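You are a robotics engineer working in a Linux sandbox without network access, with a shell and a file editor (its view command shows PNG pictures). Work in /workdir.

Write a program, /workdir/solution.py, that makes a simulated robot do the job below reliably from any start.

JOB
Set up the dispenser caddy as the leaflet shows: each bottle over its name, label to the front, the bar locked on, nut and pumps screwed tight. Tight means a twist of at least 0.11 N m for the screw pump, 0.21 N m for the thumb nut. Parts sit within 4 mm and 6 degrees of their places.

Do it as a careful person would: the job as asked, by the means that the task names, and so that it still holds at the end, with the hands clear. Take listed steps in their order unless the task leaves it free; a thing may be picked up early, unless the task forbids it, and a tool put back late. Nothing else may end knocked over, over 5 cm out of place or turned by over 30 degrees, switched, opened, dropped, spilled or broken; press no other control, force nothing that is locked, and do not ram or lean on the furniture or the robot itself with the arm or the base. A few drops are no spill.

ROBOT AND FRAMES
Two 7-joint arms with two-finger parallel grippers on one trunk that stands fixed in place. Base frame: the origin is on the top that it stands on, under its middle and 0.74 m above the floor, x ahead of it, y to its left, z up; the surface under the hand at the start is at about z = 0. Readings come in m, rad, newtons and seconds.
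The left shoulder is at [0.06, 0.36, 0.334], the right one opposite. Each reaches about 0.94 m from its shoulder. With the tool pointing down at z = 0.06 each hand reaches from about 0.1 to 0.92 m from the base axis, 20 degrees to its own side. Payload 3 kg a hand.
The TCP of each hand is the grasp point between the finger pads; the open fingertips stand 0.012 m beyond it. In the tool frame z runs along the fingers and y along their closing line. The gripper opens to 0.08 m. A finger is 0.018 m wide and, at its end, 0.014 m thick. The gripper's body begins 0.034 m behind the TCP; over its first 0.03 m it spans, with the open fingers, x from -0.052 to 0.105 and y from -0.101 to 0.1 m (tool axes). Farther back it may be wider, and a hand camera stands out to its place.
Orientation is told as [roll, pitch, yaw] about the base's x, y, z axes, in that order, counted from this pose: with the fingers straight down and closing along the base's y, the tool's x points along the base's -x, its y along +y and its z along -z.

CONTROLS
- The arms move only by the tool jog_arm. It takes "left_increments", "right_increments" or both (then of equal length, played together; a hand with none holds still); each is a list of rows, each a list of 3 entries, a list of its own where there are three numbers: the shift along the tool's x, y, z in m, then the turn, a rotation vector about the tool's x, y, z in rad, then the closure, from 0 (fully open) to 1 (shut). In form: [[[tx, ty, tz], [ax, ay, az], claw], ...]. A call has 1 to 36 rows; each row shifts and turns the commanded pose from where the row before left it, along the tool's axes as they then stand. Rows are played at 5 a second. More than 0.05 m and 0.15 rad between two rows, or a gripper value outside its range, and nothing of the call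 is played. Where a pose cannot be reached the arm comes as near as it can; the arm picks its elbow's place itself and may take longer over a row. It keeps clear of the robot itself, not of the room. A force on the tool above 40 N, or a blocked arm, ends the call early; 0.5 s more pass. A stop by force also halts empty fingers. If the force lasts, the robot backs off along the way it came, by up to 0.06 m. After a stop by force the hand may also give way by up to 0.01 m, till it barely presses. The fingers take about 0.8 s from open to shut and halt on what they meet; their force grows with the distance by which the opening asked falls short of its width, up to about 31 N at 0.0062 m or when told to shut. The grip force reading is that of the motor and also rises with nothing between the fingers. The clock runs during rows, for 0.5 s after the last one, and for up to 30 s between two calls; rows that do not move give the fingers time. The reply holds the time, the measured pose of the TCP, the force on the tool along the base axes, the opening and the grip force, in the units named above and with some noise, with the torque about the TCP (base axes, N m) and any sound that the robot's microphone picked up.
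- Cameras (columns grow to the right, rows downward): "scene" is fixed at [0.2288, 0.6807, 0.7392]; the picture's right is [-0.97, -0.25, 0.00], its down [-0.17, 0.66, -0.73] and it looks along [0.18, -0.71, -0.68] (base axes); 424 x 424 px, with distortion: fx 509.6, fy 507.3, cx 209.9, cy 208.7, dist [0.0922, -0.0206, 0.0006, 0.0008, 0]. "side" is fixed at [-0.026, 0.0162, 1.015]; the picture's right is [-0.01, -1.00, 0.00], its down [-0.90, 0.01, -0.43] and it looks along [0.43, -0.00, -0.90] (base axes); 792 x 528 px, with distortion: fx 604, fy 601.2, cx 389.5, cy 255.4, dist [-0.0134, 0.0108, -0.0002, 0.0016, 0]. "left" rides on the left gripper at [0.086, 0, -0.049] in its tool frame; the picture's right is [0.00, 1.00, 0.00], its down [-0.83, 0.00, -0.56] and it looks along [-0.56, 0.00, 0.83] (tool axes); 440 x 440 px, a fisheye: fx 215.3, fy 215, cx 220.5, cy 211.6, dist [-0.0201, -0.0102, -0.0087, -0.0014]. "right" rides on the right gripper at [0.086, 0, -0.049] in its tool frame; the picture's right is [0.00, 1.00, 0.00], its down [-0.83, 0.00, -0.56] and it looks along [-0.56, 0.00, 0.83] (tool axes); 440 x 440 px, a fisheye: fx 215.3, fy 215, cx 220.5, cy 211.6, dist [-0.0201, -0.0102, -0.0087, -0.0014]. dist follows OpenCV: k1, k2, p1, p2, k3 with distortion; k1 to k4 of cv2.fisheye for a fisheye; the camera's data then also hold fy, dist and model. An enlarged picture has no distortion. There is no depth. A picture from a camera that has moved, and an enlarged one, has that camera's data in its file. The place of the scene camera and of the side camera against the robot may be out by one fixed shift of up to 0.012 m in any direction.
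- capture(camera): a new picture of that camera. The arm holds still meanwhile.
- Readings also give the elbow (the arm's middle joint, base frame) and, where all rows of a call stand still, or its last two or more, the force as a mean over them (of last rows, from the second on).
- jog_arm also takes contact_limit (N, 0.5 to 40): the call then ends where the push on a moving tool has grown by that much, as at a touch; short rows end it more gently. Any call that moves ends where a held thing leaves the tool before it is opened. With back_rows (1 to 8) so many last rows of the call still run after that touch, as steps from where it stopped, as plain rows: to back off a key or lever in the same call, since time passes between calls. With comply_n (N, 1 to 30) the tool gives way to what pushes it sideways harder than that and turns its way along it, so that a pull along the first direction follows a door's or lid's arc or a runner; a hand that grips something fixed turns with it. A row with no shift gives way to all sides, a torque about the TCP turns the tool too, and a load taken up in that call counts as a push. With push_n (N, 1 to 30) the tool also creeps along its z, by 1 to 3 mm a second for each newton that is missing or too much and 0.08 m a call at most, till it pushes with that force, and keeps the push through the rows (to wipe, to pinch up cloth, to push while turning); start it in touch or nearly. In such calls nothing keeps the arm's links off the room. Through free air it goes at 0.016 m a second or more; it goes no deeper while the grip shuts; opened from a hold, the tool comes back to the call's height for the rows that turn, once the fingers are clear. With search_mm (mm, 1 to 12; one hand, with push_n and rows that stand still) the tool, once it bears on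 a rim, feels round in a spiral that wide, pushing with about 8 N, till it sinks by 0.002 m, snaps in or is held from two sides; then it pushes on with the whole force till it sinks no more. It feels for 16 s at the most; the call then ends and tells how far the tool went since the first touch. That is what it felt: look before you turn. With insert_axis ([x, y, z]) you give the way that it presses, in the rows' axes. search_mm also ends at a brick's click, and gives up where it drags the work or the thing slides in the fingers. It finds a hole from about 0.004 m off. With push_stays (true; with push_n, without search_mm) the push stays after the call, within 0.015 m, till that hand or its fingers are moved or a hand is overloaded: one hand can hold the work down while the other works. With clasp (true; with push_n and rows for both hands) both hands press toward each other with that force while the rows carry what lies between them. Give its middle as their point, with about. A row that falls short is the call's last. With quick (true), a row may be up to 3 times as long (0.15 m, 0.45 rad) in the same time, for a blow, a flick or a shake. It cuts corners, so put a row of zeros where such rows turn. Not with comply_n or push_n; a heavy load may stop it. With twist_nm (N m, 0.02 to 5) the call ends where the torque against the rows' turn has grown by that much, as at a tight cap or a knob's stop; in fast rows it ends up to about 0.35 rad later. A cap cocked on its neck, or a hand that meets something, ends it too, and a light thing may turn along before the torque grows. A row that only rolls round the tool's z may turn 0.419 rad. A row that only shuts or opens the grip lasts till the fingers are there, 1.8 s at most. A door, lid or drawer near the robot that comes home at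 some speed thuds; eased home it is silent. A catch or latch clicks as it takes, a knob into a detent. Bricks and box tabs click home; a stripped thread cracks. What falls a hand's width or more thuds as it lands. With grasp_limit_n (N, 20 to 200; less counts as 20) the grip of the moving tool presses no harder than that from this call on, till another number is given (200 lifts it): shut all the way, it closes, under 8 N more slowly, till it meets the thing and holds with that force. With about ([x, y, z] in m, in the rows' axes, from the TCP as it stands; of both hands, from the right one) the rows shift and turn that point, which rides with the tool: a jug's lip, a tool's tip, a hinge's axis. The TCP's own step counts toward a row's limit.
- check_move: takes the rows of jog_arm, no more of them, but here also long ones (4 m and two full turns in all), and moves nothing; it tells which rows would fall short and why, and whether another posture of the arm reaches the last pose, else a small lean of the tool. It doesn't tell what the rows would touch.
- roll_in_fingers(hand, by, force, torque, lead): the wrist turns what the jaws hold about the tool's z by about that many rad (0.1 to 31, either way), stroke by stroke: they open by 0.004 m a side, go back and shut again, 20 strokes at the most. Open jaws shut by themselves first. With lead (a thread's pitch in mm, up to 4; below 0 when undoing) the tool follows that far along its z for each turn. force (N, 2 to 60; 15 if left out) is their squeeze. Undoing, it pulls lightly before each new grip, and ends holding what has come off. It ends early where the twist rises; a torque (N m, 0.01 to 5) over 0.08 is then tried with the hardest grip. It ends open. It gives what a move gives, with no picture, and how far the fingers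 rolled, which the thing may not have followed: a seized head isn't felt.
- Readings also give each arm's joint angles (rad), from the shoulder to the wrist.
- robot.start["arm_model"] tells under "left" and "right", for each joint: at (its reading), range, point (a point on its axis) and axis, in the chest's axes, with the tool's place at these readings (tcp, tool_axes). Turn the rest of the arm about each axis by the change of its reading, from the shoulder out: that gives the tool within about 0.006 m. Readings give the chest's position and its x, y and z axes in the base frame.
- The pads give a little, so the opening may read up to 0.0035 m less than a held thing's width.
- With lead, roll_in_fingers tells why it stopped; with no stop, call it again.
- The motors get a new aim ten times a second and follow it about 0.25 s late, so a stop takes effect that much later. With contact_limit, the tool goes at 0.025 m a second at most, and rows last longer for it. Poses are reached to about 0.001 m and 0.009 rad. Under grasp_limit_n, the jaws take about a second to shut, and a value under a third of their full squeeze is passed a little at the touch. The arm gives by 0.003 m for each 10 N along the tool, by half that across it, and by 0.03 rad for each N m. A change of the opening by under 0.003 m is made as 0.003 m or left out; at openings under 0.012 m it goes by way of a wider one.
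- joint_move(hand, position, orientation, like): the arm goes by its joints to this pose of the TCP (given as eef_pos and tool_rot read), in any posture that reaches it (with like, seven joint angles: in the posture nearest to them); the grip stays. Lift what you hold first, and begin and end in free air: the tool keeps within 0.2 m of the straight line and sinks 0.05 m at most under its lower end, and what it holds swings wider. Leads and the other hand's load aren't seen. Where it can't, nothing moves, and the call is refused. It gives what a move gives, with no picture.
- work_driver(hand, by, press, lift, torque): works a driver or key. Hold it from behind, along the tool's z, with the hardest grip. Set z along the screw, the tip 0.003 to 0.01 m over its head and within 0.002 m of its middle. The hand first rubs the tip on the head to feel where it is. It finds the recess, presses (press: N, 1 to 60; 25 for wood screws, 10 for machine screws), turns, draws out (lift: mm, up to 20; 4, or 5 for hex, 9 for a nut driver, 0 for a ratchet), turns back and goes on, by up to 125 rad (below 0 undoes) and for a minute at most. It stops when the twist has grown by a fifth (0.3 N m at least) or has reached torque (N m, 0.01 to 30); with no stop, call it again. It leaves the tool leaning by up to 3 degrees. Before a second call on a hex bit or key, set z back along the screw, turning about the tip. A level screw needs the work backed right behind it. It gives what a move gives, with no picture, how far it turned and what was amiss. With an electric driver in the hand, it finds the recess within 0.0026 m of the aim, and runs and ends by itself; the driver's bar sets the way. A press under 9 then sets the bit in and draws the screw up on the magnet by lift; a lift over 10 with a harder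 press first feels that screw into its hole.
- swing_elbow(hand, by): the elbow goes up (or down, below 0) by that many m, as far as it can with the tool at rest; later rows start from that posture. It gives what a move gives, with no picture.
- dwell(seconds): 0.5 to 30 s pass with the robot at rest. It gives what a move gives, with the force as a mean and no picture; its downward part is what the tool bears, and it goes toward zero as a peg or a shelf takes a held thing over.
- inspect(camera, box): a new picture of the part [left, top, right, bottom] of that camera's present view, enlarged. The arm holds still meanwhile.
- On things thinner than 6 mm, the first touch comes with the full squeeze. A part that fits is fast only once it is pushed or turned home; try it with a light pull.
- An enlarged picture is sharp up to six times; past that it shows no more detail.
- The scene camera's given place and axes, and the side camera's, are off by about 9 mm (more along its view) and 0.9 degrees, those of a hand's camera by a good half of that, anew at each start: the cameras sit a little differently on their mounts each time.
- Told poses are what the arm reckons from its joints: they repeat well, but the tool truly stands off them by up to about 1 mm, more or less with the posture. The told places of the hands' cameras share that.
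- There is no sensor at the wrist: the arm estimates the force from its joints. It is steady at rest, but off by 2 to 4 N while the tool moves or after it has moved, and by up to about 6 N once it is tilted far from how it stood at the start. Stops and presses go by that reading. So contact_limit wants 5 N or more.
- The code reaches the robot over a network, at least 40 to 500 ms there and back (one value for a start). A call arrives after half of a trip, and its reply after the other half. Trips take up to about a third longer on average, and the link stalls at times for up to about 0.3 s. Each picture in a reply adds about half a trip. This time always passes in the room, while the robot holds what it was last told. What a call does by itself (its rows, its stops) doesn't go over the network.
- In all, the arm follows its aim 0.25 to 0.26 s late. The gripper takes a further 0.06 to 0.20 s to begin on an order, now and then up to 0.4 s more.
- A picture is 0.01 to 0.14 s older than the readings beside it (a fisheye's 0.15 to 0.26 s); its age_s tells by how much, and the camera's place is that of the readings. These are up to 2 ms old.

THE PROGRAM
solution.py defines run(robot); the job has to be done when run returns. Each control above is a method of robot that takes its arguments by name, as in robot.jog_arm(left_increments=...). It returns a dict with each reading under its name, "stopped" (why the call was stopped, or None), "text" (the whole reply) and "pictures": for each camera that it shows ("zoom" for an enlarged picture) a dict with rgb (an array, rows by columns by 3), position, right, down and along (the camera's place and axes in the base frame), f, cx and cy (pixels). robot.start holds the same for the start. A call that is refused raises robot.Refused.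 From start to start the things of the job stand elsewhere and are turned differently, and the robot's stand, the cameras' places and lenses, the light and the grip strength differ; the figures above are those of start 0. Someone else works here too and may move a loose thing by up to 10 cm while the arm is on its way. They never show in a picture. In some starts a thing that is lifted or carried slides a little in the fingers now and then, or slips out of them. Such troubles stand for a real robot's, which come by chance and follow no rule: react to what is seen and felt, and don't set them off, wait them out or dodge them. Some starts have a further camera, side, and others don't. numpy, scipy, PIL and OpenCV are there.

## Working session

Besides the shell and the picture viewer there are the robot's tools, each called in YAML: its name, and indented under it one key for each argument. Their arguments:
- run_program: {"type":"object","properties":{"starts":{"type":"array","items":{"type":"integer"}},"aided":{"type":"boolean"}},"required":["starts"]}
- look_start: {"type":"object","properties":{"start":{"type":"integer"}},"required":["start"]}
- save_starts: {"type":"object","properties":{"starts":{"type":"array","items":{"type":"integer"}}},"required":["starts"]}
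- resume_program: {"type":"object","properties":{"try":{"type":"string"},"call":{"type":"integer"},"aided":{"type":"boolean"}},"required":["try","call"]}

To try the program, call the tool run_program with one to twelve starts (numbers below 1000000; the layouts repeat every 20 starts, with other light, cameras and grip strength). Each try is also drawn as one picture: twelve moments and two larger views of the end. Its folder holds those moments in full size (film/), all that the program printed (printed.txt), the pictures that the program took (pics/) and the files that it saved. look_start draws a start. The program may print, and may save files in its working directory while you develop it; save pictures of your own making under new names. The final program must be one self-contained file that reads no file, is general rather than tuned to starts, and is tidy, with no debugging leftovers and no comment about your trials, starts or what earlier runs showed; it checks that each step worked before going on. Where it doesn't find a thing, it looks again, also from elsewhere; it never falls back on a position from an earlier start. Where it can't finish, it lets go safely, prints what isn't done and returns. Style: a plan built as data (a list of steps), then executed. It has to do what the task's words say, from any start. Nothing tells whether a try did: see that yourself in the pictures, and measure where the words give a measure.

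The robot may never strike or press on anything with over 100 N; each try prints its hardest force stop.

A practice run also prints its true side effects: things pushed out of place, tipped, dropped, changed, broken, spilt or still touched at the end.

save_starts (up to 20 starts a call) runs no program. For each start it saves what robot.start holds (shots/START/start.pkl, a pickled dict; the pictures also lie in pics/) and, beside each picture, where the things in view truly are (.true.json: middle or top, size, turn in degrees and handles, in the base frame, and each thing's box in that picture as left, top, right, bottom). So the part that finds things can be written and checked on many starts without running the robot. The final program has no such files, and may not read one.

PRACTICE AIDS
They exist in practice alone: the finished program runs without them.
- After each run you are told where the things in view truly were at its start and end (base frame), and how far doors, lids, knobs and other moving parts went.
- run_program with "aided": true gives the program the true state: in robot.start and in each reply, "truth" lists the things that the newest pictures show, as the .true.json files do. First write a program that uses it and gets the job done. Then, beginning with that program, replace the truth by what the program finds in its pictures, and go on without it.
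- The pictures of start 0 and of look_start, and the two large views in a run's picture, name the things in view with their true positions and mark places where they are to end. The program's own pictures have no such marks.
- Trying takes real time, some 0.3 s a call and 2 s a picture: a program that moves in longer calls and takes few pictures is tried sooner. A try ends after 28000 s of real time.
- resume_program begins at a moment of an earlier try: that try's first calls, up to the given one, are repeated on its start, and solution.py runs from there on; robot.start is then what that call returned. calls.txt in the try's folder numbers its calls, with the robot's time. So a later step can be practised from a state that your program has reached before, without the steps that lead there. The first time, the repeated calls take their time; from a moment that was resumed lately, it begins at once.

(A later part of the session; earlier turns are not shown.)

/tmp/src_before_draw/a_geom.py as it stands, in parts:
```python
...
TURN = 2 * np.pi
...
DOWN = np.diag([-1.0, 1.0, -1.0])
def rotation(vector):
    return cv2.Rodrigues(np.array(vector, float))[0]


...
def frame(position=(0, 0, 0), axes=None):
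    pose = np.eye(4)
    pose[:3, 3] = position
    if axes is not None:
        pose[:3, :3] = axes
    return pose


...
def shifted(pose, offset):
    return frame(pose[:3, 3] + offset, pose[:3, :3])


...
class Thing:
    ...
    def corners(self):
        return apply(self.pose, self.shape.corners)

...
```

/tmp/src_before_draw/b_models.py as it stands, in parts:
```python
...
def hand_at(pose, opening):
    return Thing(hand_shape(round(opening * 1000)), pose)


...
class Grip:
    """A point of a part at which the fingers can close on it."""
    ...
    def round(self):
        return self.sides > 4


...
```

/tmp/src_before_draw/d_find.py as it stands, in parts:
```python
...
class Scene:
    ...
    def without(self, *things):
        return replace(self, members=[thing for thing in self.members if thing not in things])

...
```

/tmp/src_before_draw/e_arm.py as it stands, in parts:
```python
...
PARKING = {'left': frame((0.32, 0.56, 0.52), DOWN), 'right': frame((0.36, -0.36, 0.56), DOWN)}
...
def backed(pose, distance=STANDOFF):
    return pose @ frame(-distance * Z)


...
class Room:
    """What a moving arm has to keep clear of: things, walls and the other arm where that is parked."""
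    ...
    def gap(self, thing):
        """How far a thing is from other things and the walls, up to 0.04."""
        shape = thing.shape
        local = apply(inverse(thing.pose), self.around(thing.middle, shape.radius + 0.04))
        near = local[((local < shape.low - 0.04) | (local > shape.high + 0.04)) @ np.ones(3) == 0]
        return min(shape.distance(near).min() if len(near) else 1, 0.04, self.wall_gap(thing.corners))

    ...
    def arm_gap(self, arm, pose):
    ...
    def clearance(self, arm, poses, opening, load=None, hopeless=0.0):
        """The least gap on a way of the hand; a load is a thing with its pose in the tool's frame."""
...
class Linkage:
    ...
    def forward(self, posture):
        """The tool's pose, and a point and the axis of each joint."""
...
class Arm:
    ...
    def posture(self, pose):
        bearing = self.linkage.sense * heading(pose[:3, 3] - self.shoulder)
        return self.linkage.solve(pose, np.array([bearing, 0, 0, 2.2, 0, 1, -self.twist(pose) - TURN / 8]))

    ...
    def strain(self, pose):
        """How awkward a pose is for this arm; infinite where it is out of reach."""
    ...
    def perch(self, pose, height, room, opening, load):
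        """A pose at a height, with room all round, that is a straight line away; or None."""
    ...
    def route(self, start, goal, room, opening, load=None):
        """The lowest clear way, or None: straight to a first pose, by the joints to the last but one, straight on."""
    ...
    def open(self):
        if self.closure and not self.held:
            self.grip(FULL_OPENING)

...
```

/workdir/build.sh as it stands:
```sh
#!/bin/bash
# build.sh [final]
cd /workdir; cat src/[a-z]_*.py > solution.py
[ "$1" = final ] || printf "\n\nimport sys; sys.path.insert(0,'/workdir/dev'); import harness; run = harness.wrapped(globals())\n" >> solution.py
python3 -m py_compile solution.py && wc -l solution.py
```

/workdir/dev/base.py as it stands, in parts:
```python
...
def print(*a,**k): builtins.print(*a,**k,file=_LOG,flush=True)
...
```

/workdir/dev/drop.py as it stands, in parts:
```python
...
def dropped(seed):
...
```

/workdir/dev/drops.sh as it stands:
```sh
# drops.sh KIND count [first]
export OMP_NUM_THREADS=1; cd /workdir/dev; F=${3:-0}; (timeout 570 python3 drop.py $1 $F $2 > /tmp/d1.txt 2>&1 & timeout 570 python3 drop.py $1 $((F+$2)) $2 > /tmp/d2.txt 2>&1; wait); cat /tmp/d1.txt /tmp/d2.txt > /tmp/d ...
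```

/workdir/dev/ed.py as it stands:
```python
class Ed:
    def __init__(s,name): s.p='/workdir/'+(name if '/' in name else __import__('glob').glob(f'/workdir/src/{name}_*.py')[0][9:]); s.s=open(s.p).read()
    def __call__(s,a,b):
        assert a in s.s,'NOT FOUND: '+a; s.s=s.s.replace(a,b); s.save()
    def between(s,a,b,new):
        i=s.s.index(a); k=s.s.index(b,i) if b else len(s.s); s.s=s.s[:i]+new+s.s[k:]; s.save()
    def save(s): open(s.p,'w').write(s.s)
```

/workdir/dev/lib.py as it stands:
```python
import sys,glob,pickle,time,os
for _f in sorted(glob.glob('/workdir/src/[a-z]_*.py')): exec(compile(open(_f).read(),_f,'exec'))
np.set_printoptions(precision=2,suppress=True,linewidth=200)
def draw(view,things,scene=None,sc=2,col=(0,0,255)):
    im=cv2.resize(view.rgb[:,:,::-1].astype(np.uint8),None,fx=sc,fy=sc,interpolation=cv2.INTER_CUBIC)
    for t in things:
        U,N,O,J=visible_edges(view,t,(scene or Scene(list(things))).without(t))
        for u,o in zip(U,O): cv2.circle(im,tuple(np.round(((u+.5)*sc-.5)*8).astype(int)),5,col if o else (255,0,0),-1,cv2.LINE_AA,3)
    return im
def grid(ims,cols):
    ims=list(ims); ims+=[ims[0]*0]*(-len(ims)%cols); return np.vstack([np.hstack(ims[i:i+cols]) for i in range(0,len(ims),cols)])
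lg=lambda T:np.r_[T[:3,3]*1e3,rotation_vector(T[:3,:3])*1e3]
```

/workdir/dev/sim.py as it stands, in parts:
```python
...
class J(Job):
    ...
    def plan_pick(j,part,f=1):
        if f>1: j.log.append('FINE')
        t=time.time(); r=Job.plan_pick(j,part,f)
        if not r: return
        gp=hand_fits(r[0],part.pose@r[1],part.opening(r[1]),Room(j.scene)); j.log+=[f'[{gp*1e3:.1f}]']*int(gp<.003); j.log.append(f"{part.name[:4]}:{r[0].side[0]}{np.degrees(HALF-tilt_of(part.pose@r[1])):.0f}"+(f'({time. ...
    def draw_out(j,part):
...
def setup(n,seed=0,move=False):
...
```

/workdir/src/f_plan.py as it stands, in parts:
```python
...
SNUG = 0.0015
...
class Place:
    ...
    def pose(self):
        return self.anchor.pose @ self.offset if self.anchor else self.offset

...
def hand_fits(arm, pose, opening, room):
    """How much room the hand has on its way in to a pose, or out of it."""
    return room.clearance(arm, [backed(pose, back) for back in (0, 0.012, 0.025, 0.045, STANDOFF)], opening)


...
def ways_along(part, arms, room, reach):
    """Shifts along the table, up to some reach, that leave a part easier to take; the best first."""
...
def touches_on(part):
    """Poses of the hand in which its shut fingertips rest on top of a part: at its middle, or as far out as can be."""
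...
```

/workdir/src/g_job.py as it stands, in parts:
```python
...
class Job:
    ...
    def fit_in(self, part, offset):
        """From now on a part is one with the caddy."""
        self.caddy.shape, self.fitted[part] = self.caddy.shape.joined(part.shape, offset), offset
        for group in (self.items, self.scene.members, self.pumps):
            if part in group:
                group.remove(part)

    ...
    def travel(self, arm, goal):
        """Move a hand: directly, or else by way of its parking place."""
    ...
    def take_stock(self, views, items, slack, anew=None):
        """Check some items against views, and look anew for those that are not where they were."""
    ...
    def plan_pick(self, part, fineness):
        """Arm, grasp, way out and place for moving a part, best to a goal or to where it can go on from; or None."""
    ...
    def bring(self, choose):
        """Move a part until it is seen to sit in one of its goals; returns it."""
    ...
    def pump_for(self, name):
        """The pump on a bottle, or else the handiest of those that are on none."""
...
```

View /workdir/dev/v/a.png

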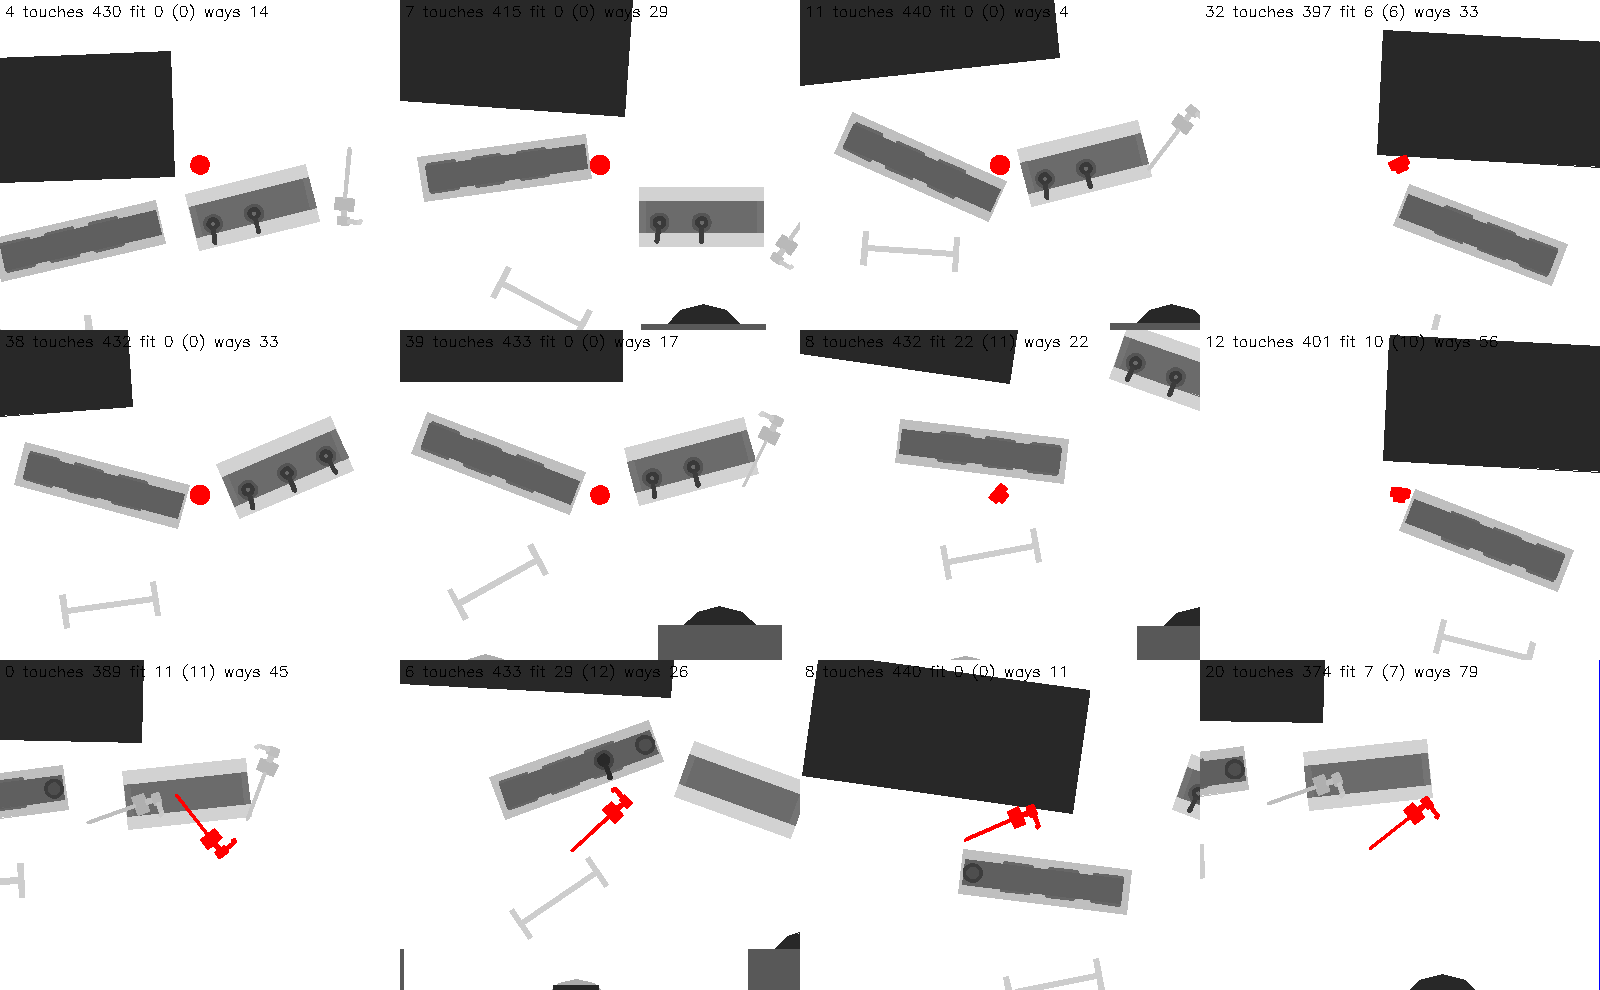

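```bash
cd /workdir/dev && export OMP_NUM_THREADS=1 && sed -i 's/^export OMP_NUM_THREADS=1;/export SG=1 OMP_NUM_THREADS=1;/' drops.sh && cat > /tmp/x.py <<'EOF'
import sys,traceback; sys.argv=['x','pump','0','0']; exec(open('drop.py').read())
j,part,room,done=dropped(6)
try:
    for n in j.left: j.fit_in(j.bring(lambda:j.pump_for(n)),j.necks[n].offset)
except Trouble: print(traceback.format_exc()[-900:])
print(j.log)
for a in j.arms: print(a.side,a.pose[:3,3],a.pose[:3,2],a.pose[:3,0],a.held,a.posture(a.pose), Room(j.scene).clearance(a,[a.pose],a.opening))
EOF
python3 /tmp/x.py
```

```text
<module>
    for n in j.left: j.fit_in(j.bring(lambda:j.pump_for(n)),j.necks[n].offset)
                              ~~~~~~~^^^^^^^^^^^^^^^^^^^^^^
  File "/workdir/src/g_job.py", line 349, in bring
    self.examine(part)
    ~~~~~~~~~~~~^^^^^^
  File "/workdir/src/g_job.py", line 171, in examine
    views.append(self.look_round(item, views, self.arms))
                 ~~~~~~~~~~~~~~~^^^^^^^^^^^^^^^^^^^^^^^^
  File "/workdir/src/g_job.py", line 141, in look_round
    self.use(arm)
    ~~~~~~~~^^^^^
  File "/workdir/src/g_job.py", line 62, in use
    self.park(arm.other)
    ~~~~~~~~~^^^^^^^^^^^
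  File "/workdir/src/g_job.py", line 57, in park
    self.travel(arm, PARKING[arm.side])
    ~~~~~~~~~~~^^^^^^^^^^^^^^^^^^^^^^^^
  File "/workdir/src/g_job.py", line 53, in travel
    raise Trouble(f'there is no clear way for the {arm.side} arm')
x.Trouble: there is no clear way for the left arm

['pump:r30>TABLE30', 'pump:l45>pump45']
left [ 0.4  -0.24  0.16] [-0.68 -0.21 -0.71] [ 0.68  0.21 -0.71] None [ 0.82  0.83  0.07  1.32  0.67  1.4  -2.22] 0.02945978385683654
right [ 0.36 -0.36  0.56] [ 0.  0. -1.] [-1.  0.  0.] None [ 0.   -0.74 -0.    2.15  0.    1.74  0.  ] 0.04
```

```bash
cd /workdir/dev && export OMP_NUM_THREADS=1 && cat >> /tmp/x.py <<'EOF'
a=j.arms[0]; room=Room(j.scene)
for h in (0,.08,.13,.17,.21,.26,.31,.37,.44):
    f=a.perch(a.pose,h,room,a.opening,None); 
    if f is None: print(h,None); continue
    qs=np.linspace(a.posture(f),a.posture(PARKING['left']),20); P=[a.linkage.forward(q)[0] for q in qs]
    print(h,f[:3,3],[ (round(1e3*room.gap(hand_at(p,a.opening))),round(1e3*room.arm_gap(a,p))) for p in P[:12]], j.scene.back, max(p[0,3] for p in P))
EOF
python3 /tmp/x.py | tail -9
```

```text
0 [ 0.4  -0.24  0.16] [(29, 73), (32, 78), (22, 68), (0, 51), (-19, 39), (-30, 33), (-33, 34), (-31, 40), (-29, 51), (-20, 68), (-10, 89), (7, 114)] 0.7018589861474572 0.5976195960789197
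0.08 [ 0.4  -0.24  0.16] [(29, 73), (32, 78), (22, 68), (0, 51), (-19, 39), (-30, 33), (-33, 34), (-31, 40), (-29, 51), (-20, 68), (-10, 89), (7, 114)] 0.7018589861474572 0.5976195960789197
0.13 [ 0.4  -0.24  0.16] [(29, 73), (32, 78), (22, 68), (0, 51), (-19, 39), (-30, 33), (-33, 34), (-31, 40), (-29, 51), (-20, 68), (-10, 89), (7, 114)] 0.7018589861474572 0.5976195960789197
0.17 [ 0.4  -0.24  0.17] [(34, 71), (37, 76), (23, 69), (0, 51), (-18, 40), (-29, 34), (-32, 35), (-30, 41), (-27, 53), (-19, 69), (-9, 90), (8, 115)] 0.7018589861474572 0.5963912218503737
0.21 [ 0.4  -0.24  0.21] [(40, 59), (40, 66), (26, 71), (4, 55), (-13, 45), (-23, 41), (-25, 42), (-23, 49), (-20, 60), (-12, 77), (-2, 98), (15, 122)] 0.7018589861474572 0.5897787025550884
0.26 [ 0.4  -0.24  0.26] [(40, 45), (40, 54), (28, 66), (8, 60), (-8, 50), (-16, 47), (-18, 49), (-16, 56), (-13, 69), (-5, 85), (5, 106), (22, 130)] 0.7018589861474572 0.5830587936020231
0.31 [ 0.4  -0.24  0.31] [(40, 31), (40, 43), (31, 55), (11, 63), (-4, 55), (-11, 52), (-12, 55), (-11, 63), (-7, 75), (0, 92), (11, 113), (28, 137)] 0.7018589861474572 0.5781630101208645
0.37 [ 0.43 -0.19  0.37] [(40, 34), (34, 47), (15, 61), (2, 57), (-7, 54), (-9, 57), (-5, 63), (0, 74), (7, 89), (14, 107), (26, 128), (40, 152)] 0.7018589861474572 0.5657095486260065
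0.44 None
```

```bash
cd /workdir/dev && export OMP_NUM_THREADS=1 && cat > /tmp/e.py <<'EOF'
from ed import Ed
g=Ed('g')
g('''        """Move a hand: directly, or else by way of its parking place."""
        room = Room(self.scene.without(arm.held))
        for stops in ([goal], [PARKING[arm.side], goal]):
''','''        """Move a hand: directly, or else by way of its parking place or the middle of the table."""
        room = Room(self.scene.without(arm.held))
        for stops in ([goal], [PARKING[arm.side], goal], [CROSSING, goal]):
''')
e=Ed('e')
e('''FLANKS =''','''CROSSING = frame((0.33, 0, 0.33), DOWN)
FLANKS =''')
EOF
PYTHONPATH=. python3 /tmp/e.py; python3 /tmp/x.py | head -3; cat > /tmp/y.py <<'EOF'
import sys,traceback; sys.argv=['x','pump','0','0']; exec(open('drop.py').read())
rng=np.random.default_rng(0); tot=[0,0,0,0]
for n in range(0,20,2):
    j,rb=setup(n); j.take_stock([],j.items,0); j.scene.back=max(t.corners[:,0].max() for t in (j.caddy,j.leaflet)); room=Room(j.scene)
    for k in range(150):
        a=j.arms[k%2]; H=frame((rng.uniform(.2,.6),rng.uniform(-.5,.55),rng.uniform(.02,.13)),rotation(rng.uniform(0,TURN)*Z)@rotation(rng.uniform(-1,1)*Y)@DOWN)
        if a.strain(H)>30 or a.posture(H) is None or a.posture(backed(H)) is None or hand_fits(a,H,.05,room)<SNUG or not a.route(PARKING[a.side],shifted(H,.04*Z),room,.05): continue
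        tot[0]+=1
        if not a.route(backed(H),PARKING[a.side],room,.05):
            tot[1]+=1; r=a.route(backed(H),CROSSING,room,.05); r2=a.route(CROSSING,PARKING[a.side],room,.05); tot[2]+=not r; tot[3]+=not r2
            if not(r and r2): print(n,a.side,H[:3,3],H[:3,2],a.strain(H),bool(r),bool(r2),[h for h in (0,.08,.13,.17,.21,.26,.31,.37,.44) if a.perch(backed(H),h,room,.05,None) is not None])
print(tot)
EOF
python3 /tmp/y.py
```

```text
['pump:r30>TABLE30', 'pump:l45>pump45', 'pump:r15>cadd15', 'pump:l30(16s)/TUBE>TABLE16', 'pump:l45>pump45', 'pump:r15>cadd15']
left [0.32 0.56 0.52] [ 0.  0. -1.] [-1.  0.  0.] None [-0.66 -0.7   0.    2.23 -0.    1.61 -0.66] 0.04
right [0.41 0.09 0.22] [-0.2   0.   -0.98] [ 0.98 -0.   -0.2 ] None [ 0.86  0.26  0.01  2.01  0.18  1.01 -2.38] 0.04
[322, 4, 0, 0]
```

```bash
cd /workdir/dev && export OMP_NUM_THREADS=1 && cat > /tmp/x.py <<'EOF'
import sys,traceback; sys.argv=['x','bar','0','0']; exec(open('drop.py').read())
for seed in (4,32,45):
    j,part,room,done=dropped(seed); room=Room(j.scene.without(part))
    W=ways_along(part,j.arms,room,.28); print(seed,len(W),[(w[:2]*100).round(1).tolist() for w in W[:20]])
    T=[(a,h) for h in touches_on(part) for a in j.arms if a.strain(h)<np.inf]; F=[(a,h) for a,h in T if hand_fits(a,h,0,room)>SNUG]; G=[(a,h) for a,h in F if a.posture(h) is not None]
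    print(len(T),len(F),len(G),len([1 for a,h in G[:20] if a.route(PARKING[a.side],backed(h),Room(j.scene),0)]))
    P=part.pose
    if seed==4:
      for d in (.008,.016,.024,.032):
        part.pose=P@frame(-d*Y*np.sign(P[0,1])); print(d,room.gap(part),bool(j.plan_pick(part,1)),bool(j.plan_pick(part,3)))
EOF
python3 /tmp/x.py
```

```text
4 0 []
3945 74 45 20
0.008 0.019334850022872486 False False
0.016 0.011334850022872479 True True
0.024 0.0033348500228724993 True True
0.032 -0.003 True True
32 0 []
3871 14 14 14
45 0 []
3738 4 4 4
```

```bash
cd /workdir/dev && export OMP_NUM_THREADS=1 && cat > /tmp/e.py <<'EOF'
from ed import Ed
f=Ed('f')
f.between('''    grasps = grasps[::len(grasps) // 30 + 1]''','''    def is_free''','''    grasps = grasps[::len(grasps) // 60 + 1]

    def ease(shift):
        hands = [(arm, shifted(part.pose, shift) @ grasp, part.opening(grasp)) for arm in arms for grasp in grasps]
        return sum(np.clip(room.clearance(arm, [hand, backed(hand, 0.04)], opening), 0, 0.01) / (1 + strain)
                   for arm, hand, opening in hands if (strain := arm.strain(hand)) < np.inf)

''')
EOF
PYTHONPATH=. python3 /tmp/e.py; time python3 /tmp/x.py; python3 --version; grep -c ":=" ../src/*.py
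```

```text
4 17 [[-2.2, -0.9], [-2.0, -1.3], [-2.4, -0.5], [-2.4, -0.0], [-2.4, 0.5], [-1.8, -2.7], [-2.7, 1.8], [-2.2, -2.3], [-3.0, 1.2], [-1.8, -4.4], [-1.2, -6.3], [-3.4, 3.4], [-2.7, 4.0], [0.0, -8.8], [0.0, -4.0], [-0.3, -1.6], [-2.2, 5.2]]
3945 74 45 20
0.008 0.019334850022872486 False False
0.016 0.011334850022872479 True True
0.024 0.0033348500228724993 True True
0.032 -0.003 True True
32 0 []
3871 14 14 14
45 3 [[1.8, -2.7], [1.2, -3.0], [2.0, -1.3]]
3738 4 4 4
Python 3.13.15
../src/a_geom.py:0
../src/b_models.py:0
../src/c_vision.py:0
../src/d_find.py:0
../src/e_arm.py:0
../src/f_plan.py:1
../src/g_job.py:0
real	1m8.913s
user	1m8.328s
sys	0m0.127s
```

```bash
cd /workdir/dev && cat runsim.sh && SG=1 ./runsim.sh 2>&1 | cut -c1-230; cd .. && ./build.sh
```

```text
export OMP_NUM_THREADS=1; cd /workdir/dev; M=$1; (timeout 570 python3 sim.py $M 13 1 2 3 4 10 11 12 14 0 > /tmp/s1.txt 2>&1 & timeout 570 python3 sim.py $M 5 6 7 8 9 15 16 17 18 19 > /tmp/s2.txt 2>&1; wait); cat /tmp/s1.txt /tmp/s2.txt | cut -c1-330
13 OK 27s calls 410 wall 0.14 sham:l30>cadd30 cond:r30>cadd30 body:r15>cadd15 bar:r15>cadd15 nut:r15>cadd15rrrrrrrrrrrrrrr pump:r0>cadd0rrrrr pump:r0>cadd0rrrrr pump:r0>cadd0rrrrr
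1 OK 63s calls 470 wall 0.10 sham:l45>TABLE45 sham:l15>cadd15 cond:l45>cadd45 body:l0>cadd0 [1.5] bar:l0>cadd0 nut:l0>cadd0lllllllllllllll pump:l15>cadd15lllll pump:l0>cadd0lllll pump:r30/TUBE>TABLE16 pump:r45>pump45 pump:r0>cadd0
2 OK 111s calls 500 wall 0.09 sham:l45>cadd45 cond:l45(65s)>TABLE45 cond:l30>TABLE60 cond:l0>cadd0 body:r15>cadd15 bar:r0>cadd0 nut:l0>cadd0lllllllllllllll pump:r15>cadd15rllll pump:r0>cadd0rrrrr pump:r30>pump60 pump:r0>cadd0rrrrr
3 OK 49s calls 459 wall 0.12 sham:l30>TABLE30 sham:l15>cadd15 cond:r15>cadd15 body:l15>cadd15 bar:l15>cadd15 nut:l15>cadd15lllllllllllllll pump:l15>cadd15lllll pump:l0>cadd0lllll pump:r30>pump60 pump:r0>cadd0rrrrr
4 OK 57s calls 470 wall 0.09 sham:l45>TABLE45 sham:l15>cadd15 cond:r15>cadd15 body:l15>cadd15 bar:r15>cadd15 nut:r15>cadd15rrrrrrrrrrrrrrr pump:r15>cadd15rrrrr pump:r15>cadd15rllll [2.0] pump:r30/LEN>TABLE30 pump:r45>cadd45rrrrr
10 OK 52s calls 501 wall 0.01 sham:l15>cadd15 cond:r30>cadd30 body:l15>cadd15 bar:r0>TABLE0 bar:r0>cadd0 nut:l30>cadd30rrrrrrrrrrrrrrr pump:r15>cadd15rrrrr pump:r0>cadd0lllll pump:r45>pump45 pump:r0>cadd0lllll
11 OK 42s calls 467 wall 0.10 sham:l30>cadd30 cond:l45>TABLE45 cond:l0>cadd0 body:l30>cadd30 [1.5] bar:r0>cadd0 nut:l15>cadd15lllllllllllllll pump:r15>cadd15rllll pump:r15>cadd15rllll pump:r45>pump45 pump:r15>cadd15rrrrr
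12 OK 32s calls 425 wall 0.15 sham:l15>cadd15 [1.7] cond:l30>cadd30 body:l15>cadd15 bar:r0>cadd0 nut:l15>cadd15lllllllllllllll pump:r15>cadd15rrrrr pump:r0>cadd0rrrrr pump:r0>cadd0rrrrr
14 OK 42s calls 439 wall 0.08 sham:l0>cadd0 cond:l30>cadd30 body:l0>cadd0 bar:l0>cadd0 nut:l15>cadd15lllllllllllllll pump:r15>cadd15rllll pump:r15>cadd15rrrrr [1.5] pump:r15/LEN>TABLE15 pump:r45>cadd45rrrrr
0 OK 67s calls 504 wall 0.11 sham:l0>cadd0 cond:r30>cadd30 body:l0>cadd0 [1.5] bar:l0>cadd0 nut:l15>cadd15lllllllllllllll pump:r0>cadd0rllll pump:r30>pump60 pump:r0>cadd0rllll pump:l30/slide/TUBE>TABLE30 pump:l45>pump45 pump:r0>ca
5 OK 34s calls 418 wall 0.10 sham:l0>cadd0 cond:l30>cadd30 body:l0>cadd0 bar:l15>cadd15 nut:l0>cadd0lllllllllllllll pump:l0>cadd0lllll pump:l0>cadd0lllll pump:r45>cadd45rllll
6 OK 51s calls 463 wall 0.06 sham:r30>cadd30 cond:l30>cadd30 body:l0>cadd0 bar:l0>cadd0 nut:l15>cadd15lllllllllllllll pump:r15>cadd15rllll pump:r15>cadd15rrrrr pump:r15>TABLE20 pump:r45>pump45 pump:r15>cadd15rrrrr
7 OK 43s calls 459 wall 0.13 sham:l45>cadd45 cond:r15>cadd15 body:r0>cadd0 bar:l15>cadd15 nut:r45>cadd45rrrrrrrrrrrrrrr pump:r45>cadd45rllll pump:r45>cadd45rrrrr [2.6] pump:r30/TUBE>TABLE30 pump:r45>cadd45rrrrr
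8 OK 37s calls 440 wall 0.07 sham:l15>cadd15 cond:l15>cadd15 body:l0>cadd0 bar:l0>cadd0 nut:r30>cadd30rrrrrrrrrrrrrrr pump:r0>cadd0rrrrr pump:r0>cadd0rrrrr pump:r45>pump45 pump:r0>cadd0rrrrr
9 OK 30s calls 419 wall 0.12 sham:l30>cadd30 cond:r15>cadd15 body:r15>cadd15 bar:r15>cadd15 nut:l15>cadd15lllllllllllllll pump:r15>cadd15rrrrr pump:r15>cadd15rrrrr pump:r15>cadd15rrrrr
15 OK 33s calls 432 wall 0.06 sham:l30>cadd30 cond:r15>cadd15 body:r0>cadd0 bar:r0>cadd0 [1.9] nut:r15>cadd15rrrrrrrrrrrrrrr pump:r15>cadd15rllll pump:r0>cadd0rllll pump:r45>cadd45rrrrr
16 OK 72s calls 477 wall 0.11 sham:l45>cadd45 cond:l30>cadd30 body:l0>cadd0 [1.5] bar:l0>TABLE0 bar:l0>cadd0 nut:l15>cadd15lllllllllllllll pump:r15>cadd15rrrrr pump:r15>cadd15rrrrr [2.0] pump:r30(26s)/LEN>TABLE44 pump:r45>pump45 p
17 OK 37s calls 445 wall 0.05 sham:l45>TABLE45 sham:l0>cadd0 cond:l45>cadd45 body:l15>cadd15 bar:l15>cadd15 nut:l15>cadd15lllllllllllllll pump:r15>cadd15rllll pump:l0>cadd0lllll pump:r45>cadd45rllll
18 OK 30s calls 422 wall 0.06 sham:l0>cadd0 cond:r15>cadd15 body:l0>cadd0 bar:l0>cadd0 nut:r15>cadd15rrrrrrrrrrrrrrr pump:r0>cadd0rrrrr pump:r0>cadd0rrrrr pump:r0>cadd0rrrrr
19 OK 58s calls 429 wall 0.09 sham:l30>cadd30 cond:r15>cadd15 body:l0>cadd0 bar:l0>cadd0 FINE nut:l15>cadd15lllllllllllllll pump:r15>cadd15rllll pump:r15>cadd15rrrrr pump:r45>cadd45rrrrr
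2276 solution.py
```

```bash
cd /workdir/dev && sed -i "s#'/LEN' if abs(r\[1\]\[2,1\])>.7#'/LEN' if part.grip(r[1]) is part.pinch#" sim.py && export OMP_NUM_THREADS=1 SG=1 && (python3 sim.py 16 | cut -c1-140 & python3 sim.py 10 1 | cut -c1-140; wait)
```

```text
16 OK 67s calls 477 wall 0.11 sham:l45>cadd45 cond:l30>cadd30 body:l0>cadd0 [1.5] bar:l0>TABLE0 bar:l0>cadd0 nut:l15>cadd15lllllllllllllll p
10 OK 48s calls 501 wall 0.01 sham:l15>cadd15 cond:r30>cadd30 body:l15>cadd15 bar:r0>TABLE0 bar:r0>cadd0 nut:l30>cadd30rrrrrrrrrrrrrrr pump:
1 OK 61s calls 470 wall 0.10 sham:l45>TABLE45 sham:l15>cadd15 cond:l45>cadd45 body:l0>cadd0 [1.5] bar:l0>cadd0 nut:l0>cadd0lllllllllllllll p
```

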